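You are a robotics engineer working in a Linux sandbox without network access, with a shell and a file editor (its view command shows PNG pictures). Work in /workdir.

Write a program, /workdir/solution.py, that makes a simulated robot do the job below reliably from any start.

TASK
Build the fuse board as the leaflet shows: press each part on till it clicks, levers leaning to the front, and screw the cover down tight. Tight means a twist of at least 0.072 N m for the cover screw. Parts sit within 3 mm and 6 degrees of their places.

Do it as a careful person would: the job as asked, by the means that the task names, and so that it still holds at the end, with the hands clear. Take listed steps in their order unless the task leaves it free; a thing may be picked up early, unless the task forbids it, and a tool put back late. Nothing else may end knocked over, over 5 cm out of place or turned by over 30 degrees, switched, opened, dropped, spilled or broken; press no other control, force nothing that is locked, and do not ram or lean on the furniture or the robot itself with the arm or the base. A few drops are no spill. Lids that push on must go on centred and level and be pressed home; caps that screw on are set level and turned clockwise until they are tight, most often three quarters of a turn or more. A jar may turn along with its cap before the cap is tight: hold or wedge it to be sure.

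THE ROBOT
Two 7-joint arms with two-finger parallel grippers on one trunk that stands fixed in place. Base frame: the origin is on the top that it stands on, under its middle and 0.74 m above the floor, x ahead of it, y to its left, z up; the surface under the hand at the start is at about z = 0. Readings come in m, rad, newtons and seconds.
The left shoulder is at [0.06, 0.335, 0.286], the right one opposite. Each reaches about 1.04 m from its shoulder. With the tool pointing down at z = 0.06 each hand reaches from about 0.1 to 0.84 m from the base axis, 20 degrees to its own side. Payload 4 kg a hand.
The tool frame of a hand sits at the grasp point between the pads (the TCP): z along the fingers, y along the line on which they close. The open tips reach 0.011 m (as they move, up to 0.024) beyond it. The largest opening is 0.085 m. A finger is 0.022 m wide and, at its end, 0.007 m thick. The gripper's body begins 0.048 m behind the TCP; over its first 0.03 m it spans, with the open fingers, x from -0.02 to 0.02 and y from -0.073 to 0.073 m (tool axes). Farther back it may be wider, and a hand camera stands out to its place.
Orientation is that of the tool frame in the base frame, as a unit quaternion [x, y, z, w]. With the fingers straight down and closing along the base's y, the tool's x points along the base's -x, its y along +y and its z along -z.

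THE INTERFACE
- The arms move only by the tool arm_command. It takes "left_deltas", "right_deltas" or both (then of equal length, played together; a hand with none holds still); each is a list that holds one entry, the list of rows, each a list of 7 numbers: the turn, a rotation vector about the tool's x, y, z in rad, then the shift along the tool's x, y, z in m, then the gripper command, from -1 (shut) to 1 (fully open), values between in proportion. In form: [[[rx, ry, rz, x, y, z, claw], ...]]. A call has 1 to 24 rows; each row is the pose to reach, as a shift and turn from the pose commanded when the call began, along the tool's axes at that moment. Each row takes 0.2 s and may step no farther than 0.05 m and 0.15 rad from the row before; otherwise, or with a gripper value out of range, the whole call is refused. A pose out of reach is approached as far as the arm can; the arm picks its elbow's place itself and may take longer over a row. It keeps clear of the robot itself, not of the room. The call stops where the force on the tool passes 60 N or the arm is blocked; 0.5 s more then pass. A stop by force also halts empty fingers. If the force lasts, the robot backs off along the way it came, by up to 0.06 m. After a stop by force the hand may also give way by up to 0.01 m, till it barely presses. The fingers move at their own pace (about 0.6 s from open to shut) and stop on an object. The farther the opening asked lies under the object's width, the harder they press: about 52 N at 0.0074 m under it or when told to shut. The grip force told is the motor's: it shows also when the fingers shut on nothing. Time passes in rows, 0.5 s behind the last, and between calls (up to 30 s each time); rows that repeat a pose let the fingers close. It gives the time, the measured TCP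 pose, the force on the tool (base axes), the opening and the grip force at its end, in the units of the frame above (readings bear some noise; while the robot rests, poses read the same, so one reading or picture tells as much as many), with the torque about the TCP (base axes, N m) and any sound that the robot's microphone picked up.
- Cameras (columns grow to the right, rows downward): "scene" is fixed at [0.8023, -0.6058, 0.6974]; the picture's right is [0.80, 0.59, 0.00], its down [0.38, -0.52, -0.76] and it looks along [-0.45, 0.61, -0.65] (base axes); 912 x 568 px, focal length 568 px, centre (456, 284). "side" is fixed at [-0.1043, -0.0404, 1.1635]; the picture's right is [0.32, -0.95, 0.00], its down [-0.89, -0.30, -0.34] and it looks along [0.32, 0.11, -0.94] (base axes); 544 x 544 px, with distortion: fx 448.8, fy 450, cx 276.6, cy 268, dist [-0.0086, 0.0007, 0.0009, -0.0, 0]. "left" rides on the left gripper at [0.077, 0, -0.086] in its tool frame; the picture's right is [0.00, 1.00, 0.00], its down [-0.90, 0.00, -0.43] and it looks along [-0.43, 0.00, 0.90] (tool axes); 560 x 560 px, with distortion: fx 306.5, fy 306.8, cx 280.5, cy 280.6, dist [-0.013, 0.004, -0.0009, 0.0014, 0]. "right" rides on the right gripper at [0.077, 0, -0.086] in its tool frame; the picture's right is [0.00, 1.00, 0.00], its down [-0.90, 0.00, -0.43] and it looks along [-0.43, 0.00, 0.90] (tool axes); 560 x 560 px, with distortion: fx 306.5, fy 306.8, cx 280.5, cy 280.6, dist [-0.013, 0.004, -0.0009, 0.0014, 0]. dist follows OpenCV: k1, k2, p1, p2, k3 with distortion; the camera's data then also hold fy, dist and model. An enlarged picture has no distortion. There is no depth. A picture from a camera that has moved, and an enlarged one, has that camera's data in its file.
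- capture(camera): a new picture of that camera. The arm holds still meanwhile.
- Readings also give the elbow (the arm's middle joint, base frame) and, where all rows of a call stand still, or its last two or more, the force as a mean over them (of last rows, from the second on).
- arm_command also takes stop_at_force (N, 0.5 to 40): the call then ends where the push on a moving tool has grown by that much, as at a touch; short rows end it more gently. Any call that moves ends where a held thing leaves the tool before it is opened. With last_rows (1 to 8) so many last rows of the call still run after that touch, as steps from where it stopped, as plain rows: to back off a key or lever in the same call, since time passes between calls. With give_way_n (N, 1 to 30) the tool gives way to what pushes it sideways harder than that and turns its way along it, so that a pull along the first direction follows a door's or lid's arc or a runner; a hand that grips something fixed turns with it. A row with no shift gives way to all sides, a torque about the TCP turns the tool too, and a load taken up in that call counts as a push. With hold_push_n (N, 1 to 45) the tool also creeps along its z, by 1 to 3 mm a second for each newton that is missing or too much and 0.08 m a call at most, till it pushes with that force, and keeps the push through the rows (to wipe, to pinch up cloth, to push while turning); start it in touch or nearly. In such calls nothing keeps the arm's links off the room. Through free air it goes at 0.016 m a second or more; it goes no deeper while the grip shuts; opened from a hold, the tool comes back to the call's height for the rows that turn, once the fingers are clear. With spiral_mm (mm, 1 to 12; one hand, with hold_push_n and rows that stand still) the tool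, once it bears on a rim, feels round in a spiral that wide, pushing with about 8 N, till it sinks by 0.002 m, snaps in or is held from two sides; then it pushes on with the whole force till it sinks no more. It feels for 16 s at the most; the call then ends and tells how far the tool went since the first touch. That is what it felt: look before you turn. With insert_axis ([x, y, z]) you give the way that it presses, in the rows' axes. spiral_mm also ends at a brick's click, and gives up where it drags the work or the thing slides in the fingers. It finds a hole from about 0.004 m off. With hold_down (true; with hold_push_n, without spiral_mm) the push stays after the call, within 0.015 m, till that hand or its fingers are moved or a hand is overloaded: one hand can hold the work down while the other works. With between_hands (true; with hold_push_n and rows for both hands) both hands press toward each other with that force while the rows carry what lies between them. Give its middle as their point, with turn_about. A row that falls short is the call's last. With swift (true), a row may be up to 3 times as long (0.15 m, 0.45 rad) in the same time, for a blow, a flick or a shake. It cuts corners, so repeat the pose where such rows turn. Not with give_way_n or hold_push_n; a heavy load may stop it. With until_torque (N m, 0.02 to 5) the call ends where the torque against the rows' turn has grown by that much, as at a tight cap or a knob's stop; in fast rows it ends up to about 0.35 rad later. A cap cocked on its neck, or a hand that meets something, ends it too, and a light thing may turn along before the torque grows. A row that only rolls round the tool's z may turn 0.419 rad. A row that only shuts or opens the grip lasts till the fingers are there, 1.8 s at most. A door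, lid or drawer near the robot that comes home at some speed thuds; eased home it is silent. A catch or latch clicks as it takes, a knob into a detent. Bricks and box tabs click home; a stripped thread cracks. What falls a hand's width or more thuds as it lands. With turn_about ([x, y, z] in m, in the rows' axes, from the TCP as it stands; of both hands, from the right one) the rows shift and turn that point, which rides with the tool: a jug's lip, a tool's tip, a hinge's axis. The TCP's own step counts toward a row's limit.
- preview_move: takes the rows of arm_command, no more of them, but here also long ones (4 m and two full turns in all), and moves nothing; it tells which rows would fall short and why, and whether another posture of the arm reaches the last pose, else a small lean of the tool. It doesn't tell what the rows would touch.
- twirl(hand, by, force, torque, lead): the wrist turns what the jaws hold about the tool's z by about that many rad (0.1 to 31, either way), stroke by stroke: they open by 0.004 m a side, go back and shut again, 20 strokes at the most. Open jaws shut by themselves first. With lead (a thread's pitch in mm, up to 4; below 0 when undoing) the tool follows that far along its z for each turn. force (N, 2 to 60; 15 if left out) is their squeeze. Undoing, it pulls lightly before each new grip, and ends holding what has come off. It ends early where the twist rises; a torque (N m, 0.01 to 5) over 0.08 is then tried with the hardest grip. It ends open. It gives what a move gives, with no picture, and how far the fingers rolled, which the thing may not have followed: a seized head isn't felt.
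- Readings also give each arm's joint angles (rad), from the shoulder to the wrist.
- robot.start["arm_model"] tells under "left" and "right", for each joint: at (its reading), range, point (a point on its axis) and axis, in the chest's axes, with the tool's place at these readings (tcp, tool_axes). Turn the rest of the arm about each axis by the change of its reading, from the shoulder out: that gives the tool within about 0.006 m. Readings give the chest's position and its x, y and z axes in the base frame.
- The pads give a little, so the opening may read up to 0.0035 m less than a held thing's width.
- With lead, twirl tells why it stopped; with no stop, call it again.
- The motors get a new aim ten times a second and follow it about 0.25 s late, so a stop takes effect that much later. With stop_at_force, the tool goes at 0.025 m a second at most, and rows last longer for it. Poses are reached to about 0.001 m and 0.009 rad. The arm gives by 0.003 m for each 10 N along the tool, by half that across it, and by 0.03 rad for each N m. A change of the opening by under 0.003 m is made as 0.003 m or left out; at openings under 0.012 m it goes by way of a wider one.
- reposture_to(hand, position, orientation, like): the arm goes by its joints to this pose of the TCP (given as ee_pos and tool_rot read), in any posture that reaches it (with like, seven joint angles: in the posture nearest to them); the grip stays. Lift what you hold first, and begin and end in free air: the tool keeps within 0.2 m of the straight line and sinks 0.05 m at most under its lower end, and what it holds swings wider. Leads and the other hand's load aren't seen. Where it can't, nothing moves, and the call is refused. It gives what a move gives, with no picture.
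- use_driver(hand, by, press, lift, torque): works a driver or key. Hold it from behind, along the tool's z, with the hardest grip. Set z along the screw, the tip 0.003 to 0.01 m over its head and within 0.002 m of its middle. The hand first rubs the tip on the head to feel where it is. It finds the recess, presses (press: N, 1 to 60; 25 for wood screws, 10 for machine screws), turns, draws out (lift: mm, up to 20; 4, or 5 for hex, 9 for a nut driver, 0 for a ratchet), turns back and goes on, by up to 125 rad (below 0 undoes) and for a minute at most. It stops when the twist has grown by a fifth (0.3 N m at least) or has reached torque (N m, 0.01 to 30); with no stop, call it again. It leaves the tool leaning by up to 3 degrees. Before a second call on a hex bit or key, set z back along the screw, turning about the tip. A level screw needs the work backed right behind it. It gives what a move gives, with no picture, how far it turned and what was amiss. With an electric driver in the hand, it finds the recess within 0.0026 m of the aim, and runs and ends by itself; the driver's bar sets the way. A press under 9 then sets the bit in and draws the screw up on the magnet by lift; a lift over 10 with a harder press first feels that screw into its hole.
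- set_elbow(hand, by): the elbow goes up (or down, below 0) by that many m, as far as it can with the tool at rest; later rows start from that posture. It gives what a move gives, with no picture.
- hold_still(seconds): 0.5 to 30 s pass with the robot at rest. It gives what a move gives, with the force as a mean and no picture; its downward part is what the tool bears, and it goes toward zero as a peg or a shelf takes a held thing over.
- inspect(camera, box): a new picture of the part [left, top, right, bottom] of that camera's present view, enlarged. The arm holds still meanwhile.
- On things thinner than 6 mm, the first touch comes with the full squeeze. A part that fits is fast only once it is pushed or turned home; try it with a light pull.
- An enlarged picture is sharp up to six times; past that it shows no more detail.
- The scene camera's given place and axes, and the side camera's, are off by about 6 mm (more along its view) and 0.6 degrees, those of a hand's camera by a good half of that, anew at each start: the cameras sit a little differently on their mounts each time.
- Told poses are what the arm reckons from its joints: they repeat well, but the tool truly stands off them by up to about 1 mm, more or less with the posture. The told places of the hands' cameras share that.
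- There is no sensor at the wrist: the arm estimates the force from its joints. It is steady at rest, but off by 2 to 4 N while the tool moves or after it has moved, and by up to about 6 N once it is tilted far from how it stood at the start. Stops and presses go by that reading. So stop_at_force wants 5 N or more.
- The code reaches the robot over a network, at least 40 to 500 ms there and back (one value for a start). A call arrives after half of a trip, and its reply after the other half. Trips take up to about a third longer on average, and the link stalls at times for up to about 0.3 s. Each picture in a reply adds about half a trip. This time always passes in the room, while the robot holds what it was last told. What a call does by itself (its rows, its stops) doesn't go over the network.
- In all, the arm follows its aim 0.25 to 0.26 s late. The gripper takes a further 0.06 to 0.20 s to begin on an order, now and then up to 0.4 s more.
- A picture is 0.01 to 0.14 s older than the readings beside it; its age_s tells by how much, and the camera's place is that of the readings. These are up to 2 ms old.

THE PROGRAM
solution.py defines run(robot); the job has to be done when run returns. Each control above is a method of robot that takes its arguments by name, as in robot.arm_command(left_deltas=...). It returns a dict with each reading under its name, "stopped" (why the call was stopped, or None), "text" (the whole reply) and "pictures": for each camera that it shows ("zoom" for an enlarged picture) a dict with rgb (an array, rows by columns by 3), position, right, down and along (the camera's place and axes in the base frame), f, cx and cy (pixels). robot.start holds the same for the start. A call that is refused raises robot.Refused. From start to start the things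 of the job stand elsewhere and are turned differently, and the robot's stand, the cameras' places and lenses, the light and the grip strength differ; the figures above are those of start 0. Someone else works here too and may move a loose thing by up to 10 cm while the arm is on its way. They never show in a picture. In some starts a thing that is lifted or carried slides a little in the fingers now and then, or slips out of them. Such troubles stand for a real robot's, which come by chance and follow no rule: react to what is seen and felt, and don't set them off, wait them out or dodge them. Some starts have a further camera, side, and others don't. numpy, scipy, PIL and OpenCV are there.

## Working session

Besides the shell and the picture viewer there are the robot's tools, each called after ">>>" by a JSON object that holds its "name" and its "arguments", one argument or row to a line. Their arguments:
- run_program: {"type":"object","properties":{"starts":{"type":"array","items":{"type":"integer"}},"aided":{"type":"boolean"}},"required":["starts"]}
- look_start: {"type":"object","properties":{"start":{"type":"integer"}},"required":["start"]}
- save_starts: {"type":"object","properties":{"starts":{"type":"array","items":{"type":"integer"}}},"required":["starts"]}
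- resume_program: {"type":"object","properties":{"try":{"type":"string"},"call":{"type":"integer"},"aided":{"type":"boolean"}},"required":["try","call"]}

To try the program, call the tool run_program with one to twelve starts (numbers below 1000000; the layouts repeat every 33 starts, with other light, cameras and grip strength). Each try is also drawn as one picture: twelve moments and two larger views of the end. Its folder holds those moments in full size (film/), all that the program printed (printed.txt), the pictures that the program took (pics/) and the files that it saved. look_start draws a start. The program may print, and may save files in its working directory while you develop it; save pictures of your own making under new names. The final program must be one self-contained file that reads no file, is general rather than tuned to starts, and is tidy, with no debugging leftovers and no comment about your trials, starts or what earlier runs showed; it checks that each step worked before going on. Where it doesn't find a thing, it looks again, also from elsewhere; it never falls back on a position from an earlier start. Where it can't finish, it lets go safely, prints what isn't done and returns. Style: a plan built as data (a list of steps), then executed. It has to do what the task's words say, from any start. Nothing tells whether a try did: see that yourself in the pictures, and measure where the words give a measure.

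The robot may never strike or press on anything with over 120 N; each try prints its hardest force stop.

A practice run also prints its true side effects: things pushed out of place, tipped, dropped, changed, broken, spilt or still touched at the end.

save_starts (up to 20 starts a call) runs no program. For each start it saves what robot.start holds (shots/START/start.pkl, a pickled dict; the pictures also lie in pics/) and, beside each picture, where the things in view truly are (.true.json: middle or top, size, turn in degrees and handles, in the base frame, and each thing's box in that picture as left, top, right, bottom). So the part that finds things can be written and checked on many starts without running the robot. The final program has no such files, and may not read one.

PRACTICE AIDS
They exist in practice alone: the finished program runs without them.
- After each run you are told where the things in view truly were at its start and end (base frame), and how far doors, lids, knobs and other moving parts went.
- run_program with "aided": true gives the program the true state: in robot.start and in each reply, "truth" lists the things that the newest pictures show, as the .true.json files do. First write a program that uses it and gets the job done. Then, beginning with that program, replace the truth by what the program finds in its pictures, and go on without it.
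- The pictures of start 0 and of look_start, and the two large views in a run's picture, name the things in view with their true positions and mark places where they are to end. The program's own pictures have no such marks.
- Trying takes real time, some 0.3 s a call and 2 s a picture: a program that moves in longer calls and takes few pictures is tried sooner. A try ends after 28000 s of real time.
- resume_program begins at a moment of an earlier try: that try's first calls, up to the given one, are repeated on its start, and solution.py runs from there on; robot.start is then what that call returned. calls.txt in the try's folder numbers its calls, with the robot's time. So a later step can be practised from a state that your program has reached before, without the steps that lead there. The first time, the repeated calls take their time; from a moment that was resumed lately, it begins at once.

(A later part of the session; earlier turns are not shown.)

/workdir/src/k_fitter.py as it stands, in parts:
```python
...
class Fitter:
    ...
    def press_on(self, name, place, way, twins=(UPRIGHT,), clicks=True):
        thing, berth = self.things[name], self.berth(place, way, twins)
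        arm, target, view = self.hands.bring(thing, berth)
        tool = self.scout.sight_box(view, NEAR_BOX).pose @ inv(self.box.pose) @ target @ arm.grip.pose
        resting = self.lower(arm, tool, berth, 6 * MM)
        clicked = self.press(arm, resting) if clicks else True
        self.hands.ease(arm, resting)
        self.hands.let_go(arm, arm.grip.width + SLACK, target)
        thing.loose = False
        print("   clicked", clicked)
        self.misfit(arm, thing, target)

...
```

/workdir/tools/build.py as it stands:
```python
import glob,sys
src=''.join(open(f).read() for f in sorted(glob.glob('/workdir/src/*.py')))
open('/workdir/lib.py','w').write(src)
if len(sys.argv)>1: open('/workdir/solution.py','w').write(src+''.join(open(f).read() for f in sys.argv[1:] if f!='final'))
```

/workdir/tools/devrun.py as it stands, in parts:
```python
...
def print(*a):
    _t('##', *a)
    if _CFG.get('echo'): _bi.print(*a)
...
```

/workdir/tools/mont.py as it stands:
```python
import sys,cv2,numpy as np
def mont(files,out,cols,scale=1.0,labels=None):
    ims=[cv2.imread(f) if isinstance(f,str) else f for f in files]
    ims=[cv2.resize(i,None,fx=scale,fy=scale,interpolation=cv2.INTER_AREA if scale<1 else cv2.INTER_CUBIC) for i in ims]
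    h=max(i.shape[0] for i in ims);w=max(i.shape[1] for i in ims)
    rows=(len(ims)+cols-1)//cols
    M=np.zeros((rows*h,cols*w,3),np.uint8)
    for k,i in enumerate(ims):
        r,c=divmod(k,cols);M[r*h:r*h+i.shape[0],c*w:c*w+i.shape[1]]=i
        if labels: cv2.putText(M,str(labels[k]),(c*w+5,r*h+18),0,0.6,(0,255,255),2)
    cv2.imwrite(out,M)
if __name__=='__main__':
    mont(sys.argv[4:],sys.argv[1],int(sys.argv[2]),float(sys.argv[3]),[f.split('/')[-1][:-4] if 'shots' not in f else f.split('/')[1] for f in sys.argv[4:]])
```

```bash
cd /workdir; cat src/d_vision.py src/d_vision_search.py; cat tools/dev.py
```

```text
# ---------------------------------------------------------------- pictures, and fitting shapes to them

EDGE_SLOPE = 0.04
MOUNT_SPREAD = np.array([2.5 * MM, 2.5 * MM, 4 * MM, 0.005, 0.005, 0.005])
ARM_SPREAD = np.array([0.4 * MM, 0.4 * MM, 0.4 * MM, 0.003, 0.003, 0.002])


class View:
    """A picture from a hand's camera. The camera's mount is shared, so that a better one corrects old views too."""

    def __init__(self, picture, mount, robot=()):
        self.picture, self.mount = picture, mount
        axes = np.column_stack([picture[name] for name in ("right", "down", "along")])
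        self.told = pose(picture["position"], Rotation.from_matrix(axes).as_matrix())
        self.focal = np.array([picture["f"], picture.get("fy", picture["f"])])
        self.centre = np.array([picture["cx"], picture["cy"]]) - 0.5
        self.size = np.array(picture["rgb"].shape[1::-1])
        self.shade = np.log(cv2.GaussianBlur(picture["rgb"].astype(np.float32), (0, 0), 0.7) + 12)
        self.robot = robot

    @property
    def pose(self):
        return nudge(self.told, self.mount)

    @cached_property
    def tints(self):
        return tints(self)

    def project(self, points):
        local = apply(inv(self.pose), points)
        flat = np.clip(local[..., :2] / np.maximum(local[..., 2:], 1e-3), -1.6, 1.6)
        k1, k2, p1, p2, _ = self.picture.get("dist", np.zeros(5))
        square = (flat ** 2).sum(-1, keepdims=True)
        flat = flat * (1 + k1 * square + k2 * square ** 2 + 2 * (flat @ (p2, p1))[..., None]) + square * (p2, p1)
        return self.centre + self.focal * flat

    def grain(self, point):
        """The width of a pixel at a point."""
        return np.linalg.norm(point - self.told[:3, 3]) / self.focal[0]

    def shows(self, points, bodies=()):
        """Which points are in the picture and hidden neither by the robot nor by the given bodies."""
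        uv, eye = self.project(points), self.pose[:3, 3]
        seen = ((uv > 3) & (uv < self.size - 4)).all(-1)
        for shape, T in (*self.robot, *bodies):
            if seen.any():
                local = apply(inv(T), np.vstack([eye, points[seen]]))
                seen[seen] = (1 - shape.cast(local[0], local[1:])[0]) * np.linalg.norm(local[1:] - local[0], axis=1) < 1.5 * MM
        return seen

    @staticmethod
    def read(image, uv):
        uv = uv.astype(np.float32)
        return cv2.remap(image, uv[..., 0], uv[..., 1], cv2.INTER_LINEAR, borderMode=cv2.BORDER_REPLICATE)

    def edges(self, shape, T, reach, bodies):
        """For points on the shape's outline: how a motion moves them across it, and the edges that lie within reach."""
        grain = self.grain(apply(T, shape.middle))
        points, along, weight = shape.outline(apply(inv(T), self.pose[:3, 3]), max(5 * grain, shape.radius / 40))
        points, along = apply(T, points), along @ T[:3, :3].T
        seen = self.shows(points, bodies)
        if seen.sum() < 8:
            return None
        points, along = points[seen], along[seen]
        uv = self.project(points)
        motion = (self.project(points[:, None] + 1e-4 * np.eye(3)) - uv[:, None]) / 1e-4
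        tangent = unit(np.einsum("ij,ijk->ik", along, motion))
        normal = tangent[:, ::-1] * (-1, 1)
        steps = np.arange(-(far := math.ceil(max(reach / grain, 1.5) + 1)), far + 0.1, 0.5)
        across = uv[:, None] + steps[:, None] * normal[:, None]
        profile = sum(self.read(self.shade, across + k * tangent[:, None]) for k in (-1.5, 0, 1.5)) / 3
        slope = np.linalg.norm(profile[:, 2:] - profile[:, :-2], axis=2)
        before, here, after = slope[:, :-2], slope[:, 1:-1], slope[:, 2:]
        peak = (here > before) & (here >= after)
        places = steps[2:-2] + np.where(peak, 0.25 * (before - after) / np.minimum(before - 2 * here + after, -1e-9), 0)
        strengths = peak * here ** 2 / (here ** 2 + EDGE_SLOPE ** 2)
        return points, np.einsum("ijk,ik->ij", motion, normal), places, strengths, weight[seen], np.full(len(uv), grain)


@dataclass
class Fit:
    pose: np.ndarray
    support: float = 0.0            # the share of the outline that has an edge under it
    doubt: np.ndarray = None        # the covariance of the shift and turn in the frame of the fit


def fit(shape, guess, views, frame, spread, reaches, bodies=()):
    """Moves a shape till its outline lies on the edges in the views. spread: how far it may shift and turn in frame."""
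    move, result = np.zeros(6), Fit(guess, 0.0, np.diag(np.square(spread)))
    for reach in reaches:
        found = [e for view in views if (e := view.edges(shape, result.pose, reach, bodies))]
        if not found:
            return Fit(result.pose, 0.0, result.doubt)
        width = max(e[2].shape[1] for e in found)
        points, across, weight, grain = (np.concatenate([e[i] for e in found]) for i in (0, 1, 4, 5))
        places, strengths = (np.vstack([np.pad(e[i], ((0, 0), (0, width - e[i].shape[1]))) for e in found]) for i in (2, 3))
        moved = nudge(frame, move * spread)
        across = across @ moved[:3, :3]
        J = np.hstack([across, np.cross(apply(inv(moved), points), across)]) * spread
        step = np.zeros(6)
        for share in (0.6, 0.5, 0.4, 0.3, 0.25, 0.2, 0.15, 0.1, 0.1):
            blur = np.maximum(share * reach / grain, 0.7)
            misses = places - (J @ step)[:, None]
            pulls = strengths * np.exp(-0.5 * (misses / blur[:, None]) ** 2)
            scale = 0.25 * weight / (pulls.sum(1) + 0.15) / blur ** 2
            stiffness = J.T @ (J * (scale * pulls.sum(1))[:, None]) + np.eye(6)
            step += np.linalg.solve(stiffness, J.T @ (scale * (pulls * misses).sum(1)) - move - step)
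        move += step
        tolerance = np.maximum(0.8, 0.3 * MM / grain)[:, None]
        result = Fit(nudge(frame, move * spread) @ inv(frame) @ guess,
                     np.average((strengths * np.exp(-0.5 * (misses / tolerance) ** 2)).max(1), weights=weight),
                     np.linalg.inv(stiffness) * np.outer(spread, spread))
    return result


def calibrate(box, sightings, mounts):
    """The place of the box and the cameras' mounts that agree best with all its sightings; mounts are changed in place."""
    def place(x):
        return box @ shift(x[0], x[1]) @ turn(Z * x[2])

    def misses(x):
        guessed = dict(zip(mounts, x[3:].reshape(-1, 6)))
        rows = [(x[3:].reshape(-1, 6) / MOUNT_SPREAD).ravel()]
        for side, told, seen, doubt in sightings:
            error = inv(place(x)) @ nudge(told, guessed[side]) @ seen
            rows.append(np.linalg.solve(np.linalg.cholesky(doubt + np.diag(ARM_SPREAD ** 2)), [*error[:3, 3], *rotvec(error)]))
        return np.concatenate(rows)

    x = least_squares(misses, np.concatenate([np.zeros(3), *mounts.values()]), loss="soft_l1", f_scale=2, x_scale=1e-3).x
    for mount, better in zip(mounts.values(), x[3:].reshape(-1, 6)):
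        mount[:] = better
    return place(x)


# ---------------------------------------------------------------- finding things on the bench

WOOD = np.array([0.17, -0.28])
HUES = {"blue": (-0.3, 0.52), "green": (-0.5, -0.46), "purple": (0.33, 0.55), "red": (0.75, -0.02), "orange": (0.56, -0.56),
        "yellow": (0.17, -0.95), "brass": (0.18, -0.7), "copper": (0.42, -0.48)}
SHADES = {"white": (0, 0, 0.2, 2), "paper": (0.03, -0.04, -0.3, 2), "grey": (0, 0, -0.15, 0.4), "steel": (0.03, -0.05, -0.1, 2),
          "dark": (0.02, -0.02, -2, -0.15), "black": (0.02, -0.02, -3, -0.45), "cream": (0.12, -0.28, 0.25, 2), "timber": (0.19, -0.32, 0, 0.5)}
BENCH = np.array([[-0.2, -0.75], [1.2, 0.9]])


def tints(view):
    """For each pixel its hue against a neutral grey, and its brightness against the wood around it."""
    hue, light = view.shade[..., [0, 2]] - view.shade[..., 1:2], view.shade.mean(2)
    wood = np.array([0.2, -0.33])
    for width in (0.09, 0.06, 0.04):
        share = np.exp(-0.5 * ((hue[::4, ::4] - wood) ** 2).sum(2) / width ** 2) * (light[::4, ::4] > 4)
        wood = (np.tensordot(share, hue[::4, ::4], 2) + 50 * wood) / (share.sum() + 50)
    around = [cv2.GaussianBlur(share * weight, (0, 0), 7) + 0.02 * (share * weight).mean() + 1e-6 * guess
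              for weight, guess in ((light[::4, ::4], light.mean()), (1, 1))]
    return np.dstack([hue - wood + WOOD, light - cv2.resize(around[0] / around[1], light.shape[::-1])]).astype(np.float32)


def likeness(tint, colour):
    """How much tints look like a colour, from 0 to 1."""
    if colour in HUES:
        hue = np.float32(HUES[colour])
        strength = np.clip(tint[..., :2] @ (hue / (hue @ hue)), 0.75, 2.5)
        miss = (tint[..., :2] - strength[..., None] * hue) / (0.14 * strength[..., None])
        return np.exp(-0.5 * (miss[..., 0] ** 2 + miss[..., 1] ** 2))
    red, blue, darkest, brightest = SHADES[colour]
    miss = ((tint[..., 0] - red) ** 2 + (tint[..., 1] - blue) ** 2) / 0.11 ** 2
    return np.exp(-0.5 * (miss + ((tint[..., 2] - np.clip(tint[..., 2], darkest, brightest)) / 0.13) ** 2))


class Template:
    """How a shape looks from above in one of its resting poses: spots of colour and bits of edge."""

    def __init__(self, shape, rest):
        self.shape, self.rest = shape, rest
        self.cell = (2.5 if shape.radius < 0.08 else 4 if shape.radius < 0.2 else 8) * MM
        corners = apply(rest, shape.vertices)
        self.reach = np.linalg.norm(corners[:, :2], axis=1).max()
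        ticks = np.arange(-self.reach, self.reach, self.cell / 2)
        eye, targets = apply(inv(rest), Z), apply(inv(rest), grid(ticks, ticks, [0]))
        depth, face = shape.cast(eye, targets)
        self.spots = {}
        for colour in sorted(set(shape.colours[face]) & {*HUES, *SHADES}):
            mask = ((shape.colours[face] == colour) & (shape.planes[face, :3] @ rest[2, :3] > 0.4)).reshape(len(ticks), -1)
            inward = cv2.distanceTransform(mask.astype(np.uint8), cv2.DIST_L2, 3).ravel()
            core = np.flatnonzero(inward >= max(min(2, inward.max()), 0.5))
            if len(core):
                core = np.random.default_rng(0).permutation(core)[:16]
                self.spots[colour] = eye + depth[core, None] * (targets[core] - eye)
        points, along, weight = shape.outline(eye, 2 * self.cell)
        along = along @ rest[:3, :3].T
        weight = np.cumsum(weight * np.linalg.norm(along[:, :2], axis=1))
        picks = np.searchsorted(weight, np.linspace(0, weight[-1], 50)[1:-1])
        self.rim, self.slant = points[picks], np.arctan2(along[picks, 1], along[picks, 0])

    def tone(self, T, view, bodies):
        """For each colour, the likeness of the picture at its spots that show."""
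        found = {}
        for colour, spots in self.spots.items():
            seen = view.shows(spots := apply(T, spots), [(self.shape, T), *bodies])
            if seen.any():
                found[colour] = likeness(view.read(view.tints, view.project(spots[seen])[None])[0], colour)
        return found


class Plan:
    """A view redrawn from straight above, for any height over the bench."""

    def __init__(self, view, cell, middle, span, bodies):
        self.view, self.cell, self.layers, self.maps = view, cell, {}, {}
        self.corner, self.size = middle[:2] - span, np.full(2, 4 * math.ceil(span / cell / 2))
        blur = 0.3 * cell / view.grain(middle)
        self.tints, self.shade = (cv2.GaussianBlur(image, (0, 0), blur) for image in (view.tints, view.shade))
        self.vacant = self.spread(lambda points: np.all([shape.beyond(apply(inv(T), points)) > 0 for shape, T in bodies]
                                                        + [np.ones(len(points))], axis=0), 5 * MM) > 0.5

    def spread(self, function, height):
        """A smooth function of points, over the whole plan."""
        ticks = (np.arange(self.size[0] // 4) * 4 + 1.5) * self.cell
        values = function(grid(self.corner[0] + ticks, self.corner[1] + ticks, [height]))
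        return cv2.resize(values.reshape(len(ticks), len(ticks), -1).astype(np.float32), None, fx=4, fy=4)

    def layer(self, level):
        if level not in self.layers:
            uv, seen = (self.spread(function, level * self.cell) for function in (self.view.project, self.view.shows))
            shade = self.view.read(self.shade, uv)
            dx, dy = (cv2.Sobel(shade, -1, *order, scale=1 / 8) for order in ((0, 1), (1, 0)))
            xx, yy, xy = (cv2.transform(a * b, np.ones((1, 3))) for a, b in ((dx, dx), (dy, dy), (dx, dy)))
            total = xx + yy + 4 * EDGE_SLOPE ** 2
            self.layers[level] = self.view.read(self.tints, uv), (yy - xx) / total, -2 * xy / total, seen > 0.9
        return self.layers[level]

    def evidence(self, level, feature, border):
        """A map, from 0 to 255, for a colour or for edges of one slant, given in eighths of a half turn."""
        if (key := (level, feature, border)) not in self.maps:
            tint, straight, skew, seen = self.layer(level)
            value = likeness(tint, feature) if isinstance(feature, str) else \
                straight * math.cos(feature * math.pi / 4) + skew * math.sin(feature * math.pi / 4)
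            self.maps[key] = np.pad((255 * np.where(seen, value, 0.25)).astype(np.int16), border, constant_values=64)
        return self.maps[key]

    def search(self, template, count):
        """The likeliest poses of a template."""
        border = 16 * math.ceil(template.reach / self.cell / 16 + 0.1)
        yaws = np.linspace(0, 2 * math.pi, 4 * math.ceil(template.reach / self.cell * 0.8), endpoint=False)

        def total(points, features, T):
            cells = np.round(apply(T, points) / self.cell).astype(int)
            added = np.zeros(self.size, np.int16)
            for (i, j, level), feature in zip(cells, features):
                added += self.evidence(level, feature, border)[border + i:, border + j:][:self.size[0], :self.size[1]]
            return added * np.float32(1 / 255 / len(cells))

        scores = []
        for yaw in yaws:
            T = turn(Z * yaw) @ template.rest
            colour = sum(total(spots, itertools.repeat(colour), T) for colour, spots in template.spots.items())
            scores.append(colour / len(template.spots) + 1.5 * total(template.rim, np.round((template.slant + yaw) * 8 / math.pi).astype(int) % 8, T))
        scores, poses, clear = np.array(scores) * self.vacant, [], max(3, int(0.3 * template.reach / self.cell))
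        for _ in range(count):
            k, i, j = np.unravel_index(scores.argmax(), scores.shape)
            if scores[k, i, j] < 0.75:
                break
            poses.append(shift(*self.corner + self.cell * np.array([i, j])) @ turn(Z * yaws[k]) @ template.rest)
            scores[np.abs(wrap(yaws - yaws[k])) < 0.6, max(i - clear, 0):i + clear + 1, max(j - clear, 0):j + clear + 1] = 0
        return poses


@dataclass
class Sighting:
    grade: float
    pose: np.ndarray
    template: Template
    shown: float


def examine(template, guess, views, bodies, reach=4 * MM):
    """Fits a thing that rests on the bench to the views that show it, and grades how well they bear it out."""
    middle = apply(guess, template.shape.middle)
    shown = [view.shows(apply(guess, template.rim[::3]), bodies).mean() for view in views]
    ranks = np.argsort([-share ** 2 / view.grain(middle) for share, view in zip(shown, views)])[:3]
    views = [views[i] for i in ranks if shown[i] > max(0.2, 0.6 * max(shown))]
    spread = np.array([reach, reach, 0, 0, 0, reach / template.shape.radius])
    result = fit(template.shape, guess, views, pose(middle), spread, (reach, reach / 2), bodies)
    tones = [template.tone(result.pose, view, bodies) for view in views]
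    means = [np.concatenate(values).mean() for colour in template.spots if (values := [t[colour] for t in tones if colour in t])]
    tone = math.exp(np.mean(np.log(np.add(means, 0.03)))) if means else 0.0
    return Sighting(result.support * math.sqrt(tone), result.pose, template, max(shown))
import sys,os,pickle,json,glob,time
sys.path[:0]=['/workdir','/workdir/tools']
os.environ['OMP_NUM_THREADS']=os.environ['OPENBLAS_NUM_THREADS']='1'
os.system('python /workdir/tools/build.py')
from lib import *
from mont import mont
np.set_printoptions(precision=2,suppress=True,linewidth=180)
RUNS={int(d.split('start')[1]):d for d in glob.glob('/workdir/runs/01[78]_start*')}
def load(s):
    L=pickle.load(open(RUNS[s]+'/log.pkl','rb'));return L[0]['start'],{l['tag']:l for l in L[1:]}
def truth(s):
    th={}
    ts=[t for f in glob.glob(f'/workdir/shots/{s}/pics/*.true.json') for t in json.load(open(f))['things']]
    if s in RUNS: ts+=[t for l in load(s)[1].values() for t in l['truth']]
    for t in ts:
        n=t['name']
        if n=='leaflet' and t['centre'][0]>0.8: continue
        if n=='cover screw': th.setdefault(n,{})[tuple(t['centre'])]=t
        else: th[n]=t
    return th
def draw(v,bodies,scale=1,crop=None,bodies2=()):
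    im=cv2.resize(v.picture['rgb'][:,:,::-1].copy(),None,fx=scale,fy=scale,interpolation=cv2.INTER_CUBIC)
    for bs,col in ((bodies,(255,0,255)),(bodies2,(255,255,0))):
      for S,T in bs:
        P=S.outline(apply(inv(T),v.pose[:3,3]),max(0.0005,v.grain(apply(T,S.middle))*3/scale))[0]
        if not len(P): continue
        for u,w in (v.project(apply(T,P))+0.5)*scale-0.5:
            if abs(u)<5000 and abs(w)<5000: cv2.circle(im,(int(u*16),int(w*16)),8,col,-1,cv2.LINE_AA,4)
    if crop is not None:
        P,h=crop;u,w=((v.project(np.asarray(P))+0.5)*scale).astype(int);im=cv2.copyMakeBorder(im,h,h,h,h,0)
        u=np.clip(u,0,560*scale);w=np.clip(w,0,560*scale);im=im[w:w+2*h,u:u+2*h].copy()
    return im
def xyz(T): return np.r_[T[:3,3]*1000,yaw_of(T)/DEG]
def truebox(s):
    c=np.mean(list(truth(s)['cover screw']),0);return shift(c[0],c[1])@turn(Z*(-90*DEG if s not in(16,22) else math.pi))@shift(.235,.09)
FING=Shape([block('',both(16),(k*42,k*75),(-90,12)) for k in(-1,1)]+[block('',both(37),both(37),(-100,-48))])
def views(s,tags=None):
    box,M=pickle.load(open('/workdir/tmp/CAL.pkl','rb'))[s];st,L=load(s)
    return box,{t:View(l['pic'],M[l['side']].copy(),[(FING,pose(l['p'],l['R']))]) for t,l in L.items() if tags is None or t in tags}
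NAMES={'blank module':'dark','green breaker':'green','yellow breaker':'yellow','grey breaker':'grey','blue breaker':'blue','purple breaker':'purple','earth leakage trip':'black','surge module':'orange','main isolator':'red'}
```

```bash
cd /workdir; cat runs/021_start0/trace.txt | cut -c1-220; ls runs/021_start0
```

```text
[0 0s] ## STEP 0 find everything
[1 2s]   l mv 7  [430.3 159.6 450.3] F [ 0.2 -0.1 -0.1] op 85.1 g 0.0 q [-0.   0.3 -0.7  1.1  0.2  1.8  2.5]
[2 4s]   r mv 6  [ 407.4 -213.7  450.1] F [ 1.5 -1.  -2.3] op 85.1 g 0.0
[3 7s]   l mv 11  [535.4 244.7 467.7] F [ 0.1 -1.3  0. ] op 85.1 g 0.0 q [-0.1  0.3 -0.4  1.1  0.1  1.6  1.5]
[4 10s]   l mv 11  [609.1 385.7 512.1] F [-0.1 -0.9 -0.1] op 85.1 g 0.0 q [-0.2  0.3 -0.1  1.   0.   1.4  0.4]
[5 12s]   l mv 5  [623.2 448.1 535.3] F [-0.1 -0.5  1.1] op 85.1 g 0.1
[6 15s]   r mv 11  [ 350.2 -182.7  463.6] F [ 1.3 -2.2 -1.3] op 85.1 g 0.0 q [-0.2  0.2 -0.9  1.2  0.2  1.9  1.1]
[7 18s]   r mv 12  [ 293.  -154.   477.3] F [ 1.5 -0.5 -0.9] op 85.1 g 0.1 q [-0.1  0.1 -0.7  1.3 -0.1  1.9 -0.3]
[8 18s]   look right 0
[9 20s]   r mv 5  [ 412.5 -231.2  451.3] F [-0.5  0.5 -0.5] op 85.1 g 0.0
[10 20s]   look right 1
[11 23s]   r mv 6  [ 337.9 -404.9  470.8] F [0.3 0.1 0.2] op 85.1 g 0.0
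[12 23s]   look right 2
[13 26s]   r mv 8  [ 624.  -446.9  535.5] F [-1.2  1.3 -0.1] op 85.1 g 0.0 q [-0.4  0.3 -0.3  1.   0.1  1.3 -0.1]
[14 28s]   l mv 9  [315.6 496.2 476.1] F [ 0.8 -0.5  0.9] op 85.1 g 0.1 q [-0.3  0.1  0.1  1.3  0.2  1.9  0. ]
[15 28s]   look left 3
[16 30s]   l mv 5  [399.7 408.  452.4] F [0.  0.2 0.3] op 85.1 g 0.1
[17 30s]   look left 4
[18 33s]   l mv 7  [317.1 158.2 473.8] F [-0.1  0.1  1.3] op 85.1 g 0.0 q [ 0.2  0.1 -0.3  1.2 -0.1  1.9 -0.1]
[19 33s]   look left 5
[20 36s]   l mv 7  [531.1  89.3 456.7] F [ 0.1 -0.3  0.3] op 85.1 g 0.2 q [ 0.3  0.2 -0.3  1.4  0.2  1.1 -0.3]
[21 36s]   look left 6
[21 36s]   find 0.7s box:NONE
[21 36s]   find 0.3s box:NONE
[21 36s]   find 0.3s box:NONE
[21 36s]   find 0.4s box:NONE
[21 36s]   find 0.5s box:0.46@[316.  187.9  37. ]
[21 36s]   find 0.4s box:0.38@[319.1 187.2  37. ]
[21 36s]   find 0.4s box:NONE
[21 36s]   box 0.72 [0.3 5.3 5.2] [0.3 0.1 0.5]
[21 36s]   box 0.72 [-0.5  0.9  1.2] [ 0.1 -0.4  0.3]
[21 36s]   box 0.67 [ 0.7 -0.8 -1.3] [-1.  -0.3 -0. ]
[21 36s]   box 0.70 [0.1 3.2 1.3] [0.1 1.  0.2]
[21 36s]   box 0.68 [ 2.1  0.9 -0.9] [ 0.1 -0.6  0.3]
[21 36s]   box 0.73 [0.1 0.  0.4] [-0.  -0.   0.2]
[21 36s]   box 0.72 [-0.4  0.2  0.5] [-0.  -0.6  0.1]
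[21 36s]   box 0.67 [ 0.3 -1.8 -1.7] [-1.1 -0.4 -0.2]
[21 36s]   box 0.70 [-0.   0.4  0.5] [-0.   0.9 -0. ]
[21 36s]   box 0.69 [ 0.5 -0.1 -0.5] [ 0.1 -0.6  0.1]
[21 36s]   cal [316.7 184.3] [ 3.  -1.1  1.  -2.   0.5  3.5] [ 1.1  2.4  5.3 -6.6  1.9  5.3]
[21 36s]   find 3.3s leaflet:0.83@[617.8 286.  132.5] cover:0.74@[386.4 504.3  25. ]
[21 36s]   find 21.8s screw holder:0.70@[227.6 420.3  13. ] isolator:0.76@[ 452.5 -338.7   17.8] surge module:0.74@[ 432.1 -245.5   37.2] earth leakage trip:0.66@[ 479.9 -110.7   17.8] purple breaker:0.69@[ 279.3 -139.8 
[22 68s]   l mv 11  [404.  195.3 261.7] F [ 1.2 -0.6  1.7] op 85.1 g 0.0 q [-0.3  0.2 -0.6  1.9 -0.2  1.   1.6]
[23 70s]   l mv 5  [357.2 234.  191.6] F [ 0.2 -1.2  0.8] op 85.1 g 0.1
[24 70s]   look left 7
[25 74s]   l mv 11  [337.2 189.4 185.3] F [0.  0.6 0.8] op 85.1 g 0.0 q [ 0.2  0.2 -0.4  2.   0.1  0.9  0.3]
[26 77s]   l mv 11  [311.7 146.2 187.8] F [0.9 1.1 0.8] op 85.1 g 0.2 q [ 0.6  0.2 -0.1  2.   0.1  1.  -1.3]
[27 79s]   l mv 7  [294.5 123.5 191.2] F [-0.6  1.3  0.9] op 85.1 g 0.0 q [ 0.8  0.2 -0.1  2.   0.2  1.  -2.2]
[28 79s]   look left 8
[29 83s]   l mv 13  [254.7 200.8 191.4] F [ 0.3 -0.6 -0.2] op 85.1 g 0.0 q [ 0.6 -0.1 -0.   2.4  0.1  0.7 -0.4]
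[30 83s]   look left 9
[31 87s]   l mv 14  [621.9 449.  535.7] F [-1.5 -1.2  0.8] op 85.1 g 0.1 q [ 0.1  0.3  0.5  1.  -0.2  1.3  0.1]
[32 92s]   r mv 20  [267.1 222.3 188.4] F [ 0.1 -1.7 -1.3] op 85.1 g 0.0 q [ 1.1  0.9 -0.5  1.   0.5  1.4 -2.2]
[33 92s]   look right 10
[34 96s]   r mv 11  [316.5 192.1 183.3] F [ 1.6 -0.5 -0.6] op 85.1 g 0.2 q [ 0.8  0.9 -0.9  1.1  0.7  1.4 -0.7]
[35 99s]   r mv 11  [359.4 160.2 187.6] F [-1.4  1.2 -0.2] op 85.1 g 0.1 q [ 0.5  1.  -1.3  1.1  0.9  1.5  0.7]
[36 100s]   r mv 4  [371.5 151.  191.5] F [ 0.3  0.2 -0.7] op 85.1 g 0.0
[37 100s]   look right 11
[38 104s]   r mv 11  [304.1 121.2 191.7] F [ 0.8  1.  -1.3] op 85.1 g 0.1 q [ 0.4  0.8 -1.1  1.6  0.8  1.1 -0.3]
[39 104s]   look right 12
[39 104s]   box 0.73 [ 0.1 -0.   0.1] [-0.  -0.1  0.2]
[39 104s]   box 0.72 [-0.4  0.2  0.4] [-0.  -0.6  0.1]
[39 104s]   box 0.67 [ 0.3 -1.8 -1.8] [-1.1 -0.4 -0.2]
[39 104s]   box 0.70 [0.  0.3 0.3] [-0.1  0.9 -0. ]
[39 104s]   box 0.68 [ 0.5 -0.1 -0.5] [ 0.1 -0.6  0.1]
[39 104s]   box 0.78 [-1.4 -4.1 -0.8] [-0.   0.3 -0.2]
[39 104s]   box 0.78 [-2.3  1.5 -0.4] [ 0.1  0.1 -0.3]
[39 104s]   box 0.79 [ 0.9  0.  -0.7] [-0.1 -0.1 -0.2]
[39 104s]   box 0.83 [ 1.4 -1.2  1.2] [-0.2 -0.1  0.3]
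[39 104s]   box 0.82 [-0.5 -1.3  1.4] [0.  0.1 0.2]
[39 104s]   box 0.82 [-0.1 -0.4  1.2] [ 0.  -0.   0.2]
[39 104s]   box 0.73 [-0.2  0.4 -0. ] [-0.1  0.   0. ]
[39 104s]   box 0.72 [-0.7  0.5  1.1] [ 0.  -0.5  0.2]
[39 104s]   box 0.67 [ 0.2 -1.7 -1.4] [-1.  -0.4 -0.1]
[39 104s]   box 0.70 [-1.5  0.8  0.9] [-0.   0.8  0.1]
[39 104s]   box 0.68 [ 0.6 -0.6 -1.7] [ 0.1 -0.6  0.1]
[39 104s]   box 0.79 [-0.7 -0.6 -0.3] [-0.1  0.2 -0.2]
[39 104s]   box 0.78 [-0.5  0.4  0.1] [ 0.2  0.1 -0.2]
[39 104s]   box 0.79 [-0.4 -0.1 -0.2] [-0.  -0.1 -0.1]
[39 104s]   box 0.83 [ 1.5 -0.  -0. ] [-0.2  0.   0.1]
[39 104s]   box 0.82 [ 1.  -0.3  0.1] [ 0.  -0.   0.1]
[39 104s]   box 0.82 [ 1. -0. -0.] [-0.1 -0.1  0.1]
[39 104s]   cal [315.6 185.2] [ 1.2  0.9  1.2 -0.9  1.6  0.4] [ 1.   1.9  6.4 -8.2 -0.4  5.4]
[39 104s] ## STEP 1 press on the green bar
[40 116s]   r mv 13  [ 298.6 -370.9   87. ] F [ 0.   1.7 -1.9] op 45.1 g 0.0 q [-0.7  0.7 -0.8  2.1  0.5  1.  -0.5]
[40 116s]   approach 0.3s ('right', 25, 0.16, 20)
[41 116s]   look right 13
[41 116s]   find 0.1s green bar:0.84@[ 266.9 -369.2    8. ]
[42 117s]   r mv 1  [ 299.9 -369.8   88.4] F [ 0.9 -0.2 -2.6] op 45.1 g 0.0
[43 121s]   r mv 16 {'stop_at_force': 9} [ 299.  -370.5   29. ] F [-0.4 -0.6  1.8] op 45.1 g 0.1
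[44 123s]   r mv 2  [ 298.9 -370.5   29.1] F [-0.6 -0.2  1.7] op 25.3 g 51.9
[45 125s]   r mv 5  [ 298.5 -370.7   89. ] F [-0.5 -2.6 -2.8] op 25.3 g 51.6
[46 125s]   look right 14
[46 125s]   in hand 0.0s green bar support 0.80 [-0.6 -1.2  0. ] [ 0.1  0.2 -0.5]
[47 128s]   r mv 11  [ 363.9 -224.2  173.2] F [ 0.7 -1.7 -2.6] op 25.3 g 51.5 q [-0.2  0.8 -0.5  1.6 -0.1  1.5 -1.6]
[48 131s]   r mv 10  [ 416.3 -105.8  244.9] F [-0.2  0.6 -2.4] op 25.3 g 51.9 q [-0.1  0.7 -0.3  1.6 -0.6  1.5 -2.6]
[49 135s]   l mv 14  [407.6 -11.8 290.8] F [0.3 1.5 0. ] op 34.3 g 0.0 q [ 0.6  0.1  0.2  2.  -0.9  0.7 -0.7]
[50 136s]   r mv 1  [ 416.1 -105.9  244.7] F [-0.2  0.9 -2.3] op 25.3 g 52.0
[51 136s]   look right 15
[51 136s]   in hand 0.0s green bar support 0.87 [-0.6  0.4  0.5] [ 0.2  0.2 -0.5]
[52 136s]   look left 16
[53 138s]   l mv 1  [408.2 -13.  292.7] F [-0.2 -0.3  0.7] op 34.3 g 0.1
[54 142s]   l mv 19 {'stop_at_force': 9} [421.8 -60.8 234.9] F [0.2 0.1 1.6] op 34.3 g 0.0
[55 144s]   l mv 2  [421.4 -60.7 234.6] F [-2.6  1.4  0.8] op 16.1 g 51.4
[56 145s]   r mv 2  [ 416.2 -105.7  244.2] F [ 2.3  1.6 -2.3] op 44.9 g 0.1
[57 147s]   r mv 5  [ 451.1 -153.1  291.7] F [ 0.3  4.2 -4.3] op 44.9 g 0.1
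[58 150s]   r mv 12  [ 567.4 -284.2  350. ] F [-0.2  2.  -0.4] op 44.9 g 0.1 q [-0.4  0.5 -0.4  1.2 -0.1  1.5 -1.5]
[59 154s]   r mv 13  [ 621.8 -447.9  536. ] F [-1.2 -1.4 -0.3] op 44.9 g 0.0 q [-0.6  0.3 -0.6  1.   0.3  1.3 -0.1]
[60 156s]   l mv 11  [399.5 102.4 172.4] F [ 0.  -1.1  0.9] op 16.1 g 51.7 q [ 0.3  0.4  0.1  1.9 -0.5  1.   0.6]
[61 159s]   l mv 10  [381.9 237.  124.5] F [ 0.1 -0.4  0. ] op 16.1 g 51.7 q [0.3 0.3 0.  2.1 0.  0.7 1.3]
[62 159s]   look left 17
[62 159s]   in hand 0.0s green bar support 0.73 [ 1.1  0.9 -0.3] [ 0.8 -0.2  0.1]
[62 159s]   box 0.82 [-0.1 -0.4 -0.2] [-0.3  0.2 -0.2]
[63 161s]   l mv 1  [380.9 236.1 122.1] F [-0.1 -0.3  0.2] op 16.1 g 51.9
[64 164s]   l mv 13 {'stop_at_force': 9} [380.9 235.3  72.9] F [ 0.7 -1.7  0.5] op 16.1 g 51.7
[65 166s]   l mv 5 {'stop_at_force': 7} [381.  235.2  64.2] F [-0.1  0.1  1.5] op 16.1 g 51.6 stopped in row 5 (left hand): the force on the tool changed by as much as was asked; the commanded pose now lies on the row's 
[66 169s]   l mv 11 {'stop_at_force': np.float64(22.7)} [381.4 235.1  64.1] F [-0.2  0.1  2.7] op 16.1 g 51.6 stopped in row 8 (left hand): the force on the tool changed by as much as was asked; the commanded pose now li
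[67 172s]   l mv 15 {'stop_at_force': np.float64(33.5)} [380.6 235.4  62.8] F [0.1 0.3 1.6] op 16.1 g 52.0 heard: snap stopped in row 11 (left hand): the force on the tool changed by as much as was asked; the commanded p
[68 173s]   l mv 2  [380.7 235.4  62.8] F [0.2 0.2 0.5] op 22.9 g 0.1
[69 175s]   l mv 4  [381.4 235.  122.9] F [-0.8 -0.3 -0.7] op 22.9 g 0.1
[69 175s] ##    clicked True
[70 175s]   look left 18
[70 175s]   box 0.81 [-0.1 -0.4 -0.2] [-0.2  0.2 -0.2]
[70 175s] ##    misfit [-0.   0.4  0.6] [ 0.7 -0.1 -0.1] 0.83
[70 175s] ## STEP 2 press on the blue bar
[71 181s]   l mv 19  [  34.9 -166.6   86.5] F [-0.1 -0.7  0.3] op 44.9 g 0.1 q [ 1.6  0.7 -0.1  1.6  0.   0.8 -0.9]
[71 181s]   approach 0.3s ('left', 25, 0.0, 1)
[72 181s]   look left 19
[72 181s]   find 0.1s blue bar:0.86@[  15.  -145.5    8. ]
[73 183s]   l mv 1  [  36.  -164.7   86.5] F [-1.  -0.6  0.1] op 44.9 g 0.1
[74 187s]   l mv 15 {'stop_at_force': 9} [  34.6 -165.2   26.3] F [ 0.6 -0.4  2.1] op 44.9 g 0.0
[75 188s]   l mv 2  [  34.6 -165.3   26.6] F [ 0.6 -0.5  2.1] op 25.3 g 51.7
[76 190s]   l mv 5  [  34.7 -165.    86.7] F [-0.6  0.2 -1.1] op 25.3 g 51.8
[77 190s]   look left 20
[77 190s]   in hand 0.0s blue bar support 0.82 [0.6 1.4 0.2] [-0.4  0.1  0.4]
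[78 195s]   l mv 15  [501.8 134.7 228.1] F [-0.3 -0.1 -0.4] op 25.3 g 51.8 q [ 0.1  0.7 -0.1  1.2 -0.3  1.6  0.4]
[79 200s]   r mv 16  [413.6  82.7 267.5] F [2.  4.6 1.3] op 34.1 g 0.1 q [ 0.1  0.4 -0.9  2.3 -0.6 -0.6 -0.9]
[80 201s]   l mv 1  [501.6 134.3 228.1] F [-0.5 -0.1 -0.2] op 25.3 g 51.7
[81 201s]   look left 21
[81 201s]   in hand 0.0s blue bar support 0.85 [ 0.8  1.8 -0.4] [-0.8  0.2  0.3]
[82 201s]   look right 22
[83 203s]   r mv 1  [412.4  83.9 265.3] F [ 0.5  3.3 -1.4] op 34.1 g 0.1
[84 208s]   r mv 19 {'stop_at_force': 9} [456.6 132.3 228.7] F [ 0.1  2.8 -0.8] op 34.1 g 0.2
[85 209s]   r mv 2  [456.7 131.9 228.2] F [ 1.3  1.6 -1. ] op 16.1 g 51.8
[86 211s]   l mv 2  [501.7 134.4 228.2] F [-0.9 -0.2  0.2] op 44.9 g 0.1
[87 213s]   l mv 5  [530.9 159.7 292.8] F [-0.9 -0.8 -1.3] op 44.9 g 0.0
[88 216s]   l mv 11  [622.4 449.  535. ] F [ 0.2 -0.4 -0.8] op 44.9 g 0.0 q [-0.1  0.2  0.2  1.  -0.1  1.3  0. ]
[89 219s]   r mv 12  [408.9 123.  162.8] F [ 0.8  0.2 -0.7] op 16.1 g 51.2 q [ 0.1  0.7 -0.9  1.8  0.3  0.3 -0.2]
[90 222s]   r mv 8  [381.7 118.  124.9] F [ 0.  -0.8 -0.8] op 16.1 g 52.3 q [ 0.4  0.8 -0.8  1.6  0.6  0.8  0.2]
[91 222s]   look right 23
[91 222s]   in hand 0.0s blue bar support 0.71 [ 0.8 -0.3  0.3] [ 0.7 -3.2  0.1]
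[91 222s]   box 0.86 [ 0.9  0.  -0.1] [-0.2 -0.1  0.1]
[92 223s]   r mv 1  [380.9 118.8 123.7] F [ 1.9 -0.1 -1.3] op 16.1 g 51.6
[93 227s]   r mv 13 {'stop_at_force': 9} [382.3 118.5  75.1] F [ 1.2  0.2 -0.4] op 16.1 g 51.8
[94 229s]   r mv 6 {'stop_at_force': 7} [382.1 119.9  65.1] F [-1.  -0.8  2.9] op 16.1 g 51.7
[95 232s]   r mv 10 {'stop_at_force': np.float64(19.8)} [381.7 119.7  63.8] F [-1.6 -0.6  1.5] op 16.1 g 51.4 stopped in row 10 (right hand): the force on the tool changed by as much as was asked; the commanded pose now 
[96 235s]   r mv 15 {'stop_at_force': np.float64(33.2)} [381.6 119.   62. ] F [-1.   0.8  0.7] op 16.1 g 51.7 heard: snap stopped in row 14 (right hand): the force on the tool changed by as much as was asked; the command
[97 236s]   r mv 2  [381.1 119.9  62.1] F [-0.2 -1.6 -0.9] op 22.9 g 0.1
[98 238s]   r mv 4  [381.2 120.3 122.1] F [-0.9 -0.3 -3.9] op 22.9 g 0.0
[98 238s] ##    clicked True
[99 238s]   look right 24
[99 238s]   box 0.84 [ 1.1 -0.2  0.3] [-0.1 -0.   0.1]
[99 238s] ##    misfit [0.2 0.1 0.5] [ 0.4 -0.1  0.3] 0.87
[99 238s] ## STEP 3 press on the isolator
[100 246s]   r mv 19  [ 435.3 -370.    83.1] F [1.3 2.5 0.4] op 60.1 g 0.1 q [-1.5  1.4 -1.2  2.   0.4  0.6  1.5]
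[100 246s]   approach 0.2s ('right', 45, 0.36, 60)
[101 246s]   look right 25
[101 246s]   find 0.5s isolator:0.70@[ 452.  -337.3   17.8]
[102 248s]   r mv 1  [ 437.8 -369.5   82.1] F [-0.3  3.3  0.6] op 60.1 g 0.1
[103 251s]   r mv 15 {'stop_at_force': 9} [ 437.1 -369.8   23.4] F [0.2 4.3 1.6] op 60.1 g 0.1
[104 253s]   r mv 2  [ 437.1 -369.8   23.3] F [1.6 3.6 1.4] op 44.9 g 52.0
[105 255s]   r mv 5  [ 436.9 -368.8   82.9] F [ 0.5  4.4 -3.8] op 44.9 g 51.7
[106 255s]   look right 26
[106 255s]   in hand 0.0s isolator support 0.87 [-0.7 -1.4  0.1] [-0.4  0.2  0. ]
[107 260s]   r mv 17  [ 446.3 -155.3  192.6] F [ 1.4  0.4 -3.8] op 44.9 g 51.4 q [-0.7  0.7 -0.9  1.9 -0.3  0.7 -0. ]
[108 265s]   r mv 17  [305.5 100.5 177.5] F [ 1.2  0.3 -3.1] op 44.9 g 51.3 q [ 0.7  0.4 -0.2  2.  -0.7  0.4 -1.8]
[109 265s]   look right 27
[109 265s]   in hand 0.1s isolator support 0.84 [-1.5  0.4 -0.5] [-0.5  0.6  0.1]
[109 265s]   box 0.80 [ 1.2  0.3 -0.4] [-0.   0.   0.1]
[110 266s]   r mv 1  [306.3 101.6 178. ] F [ 0.8  0.9 -2.8] op 44.9 g 51.6
[111 271s]   r mv 17 {'stop_at_force': 9} [305.5 100.4 113. ] F [-0.3  1.4 -4. ] op 44.9 g 51.2
[112 272s]   r mv 1 {'stop_at_force': 9} [305.9  99.3 109.9] F [ 0.3  4.  -4.7] op 44.9 g 51.1
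[113 274s]   r mv 11 {'stop_at_force': 7} [305.9  99.9  93.2] F [ 0.5  1.6 -2. ] op 44.9 g 51.5 stopped in row 10 (right hand): the force on the tool changed by as much as was asked; the commanded pose now lies on the ro
[114 276s]   r mv 6  [305.2  99.  178.5] F [ 1.3  0.3 -6.3] op 44.9 g 51.2
[114 276s] ##   the isolator met something 7 mm above its place
[115 278s]   l mv 2  [622.5 448.7 534.7] F [ 1.  -0.2 -0.6] op 44.9 g 0.1
[116 279s]   r mv 2  [305.6  98.9 177.9] F [ 2.   0.6 -6.3] op 44.9 g 51.4
[117 282s]   r mv 2  [304.7 101.9 179.1] F [ 1.6  2.5 -3.7] op 44.9 g 51.1
[118 282s]   look right 28
[118 282s]   in hand 0.0s isolator support 0.83 [-1.6  0.4 -0.3] [-0.4  0.4  0. ]
[118 282s]   box 0.80 [ 1.4  0.4 -0.3] [0.  0.  0.1]
[119 284s]   r mv 1  [306.4 101.8 178.4] F [ 1.1  1.3 -3.6] op 44.9 g 51.8
[120 288s]   r mv 17 {'stop_at_force': 9} [305.3 100.9 112.7] F [-1.1  1.8  0.1] op 44.9 g 51.3
[121 289s]   r mv 1 {'stop_at_force': 9} [305.3  99.1 110.3] F [ 0.9  2.  -1.6] op 44.9 g 51.5
[122 292s]   r mv 11 {'stop_at_force': 7} [305.8  99.7  91.9] F [ 0.7  2.6 -2.6] op 44.9 g 51.6 stopped in row 10 (right hand): the force on the tool changed by as much as was asked; the commanded pose now lies on the ro
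[123 295s]   r mv 11 {'stop_at_force': np.float64(23.0)} [305.5 100.3  86.7] F [ 0.3 -0.1 16.2] op 44.9 g 51.4 heard: snap
[124 296s]   r mv 1  [305.5 100.2  86.6] F [1.5 1.7 5.5] op 44.9 g 51.4
[125 297s]   r mv 1  [305.5 100.2  86.6] F [0.3 2.  3.2] op 44.9 g 52.1
[126 298s]   r mv 1  [305.4 100.1  86.7] F [-0.1  3.4 -2.6] op 44.9 g 51.6
[127 300s]   r mv 2  [305.7  99.6  86.1] F [ 0.9  0.3 -2.5] op 51.9 g 0.1
[128 301s]   r mv 4  [305.4  99.3 146. ] F [-0.9  1.  -3. ] op 51.9 g 0.1
[128 301s] ##    clicked True
[129 301s]   look right 29
[129 301s]   box 0.65 [ 0.5  0.3 -0.2] [ 0.1  0.  -0. ]
[129 301s] ##    misfit [-0.1  0.3  0.3] [-0.1 -0.2  0.2] 0.88
[129 301s] ## END
[129 301s] ## cpu 50 wall 347 mem 301
calls.txt
film
film.png
pics
printed.txt
solution.py
start.pkl
state0.pkl
state1.pkl
state2.pkl
state3.pkl
state4.pkl
trace.txt
views
```

```bash
cd /workdir; sed -i 's/resting = self.lower(arm, tool, berth, 6 \* MM)/resting = self.lower(arm, tool, berth, 8.5 * MM)/' src/k_fitter.py; echo "dict()" > tmp/cfg.txt; python tools/build.py tools/devrun.py; cat tools/build.py
cat > tools/summ.py <<'E'
import sys,glob,re
for d in sorted(glob.glob(f'/workdir/runs/{sys.argv[1]}*'),key=lambda d:(d.split('_')[0],int(d.split('start')[1]))):
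    out=[];step=''
    for l in open(d+'/trace.txt'):
        m=re.match(r'\[(\d+) (\d+)s\] ## (.*)',l)
        if not m: continue
        t=m.group(3).strip()
        if t.startswith('STEP'): step=t.split()[1]; continue
        if t.startswith('clicked True'): continue
        if t.startswith('misfit') and '-v' not in sys.argv:
            v=[float(x) for x in re.findall(r'-?\d+\.?\d*',t)]
            if max(map(abs,v[:6]))<1.3 and v[6]>0.6: continue
        out.append(f"{step}@{m.group(1)}:{t}" if not t.startswith(('END','cpu')) else t+(f' {m.group(2)}s' if t=='END' else ''))
    print(d.split('/')[-1],' | '.join(out))
E
```

```text
import glob,sys
src=''.join(open(f).read() for f in sorted(glob.glob('/workdir/src/*.py')))
open('/workdir/lib.py','w').write(src)
if len(sys.argv)>1: open('/workdir/solution.py','w').write(src+''.join(open(f).read() for f in sys.argv[1:] if f!='final'))
```

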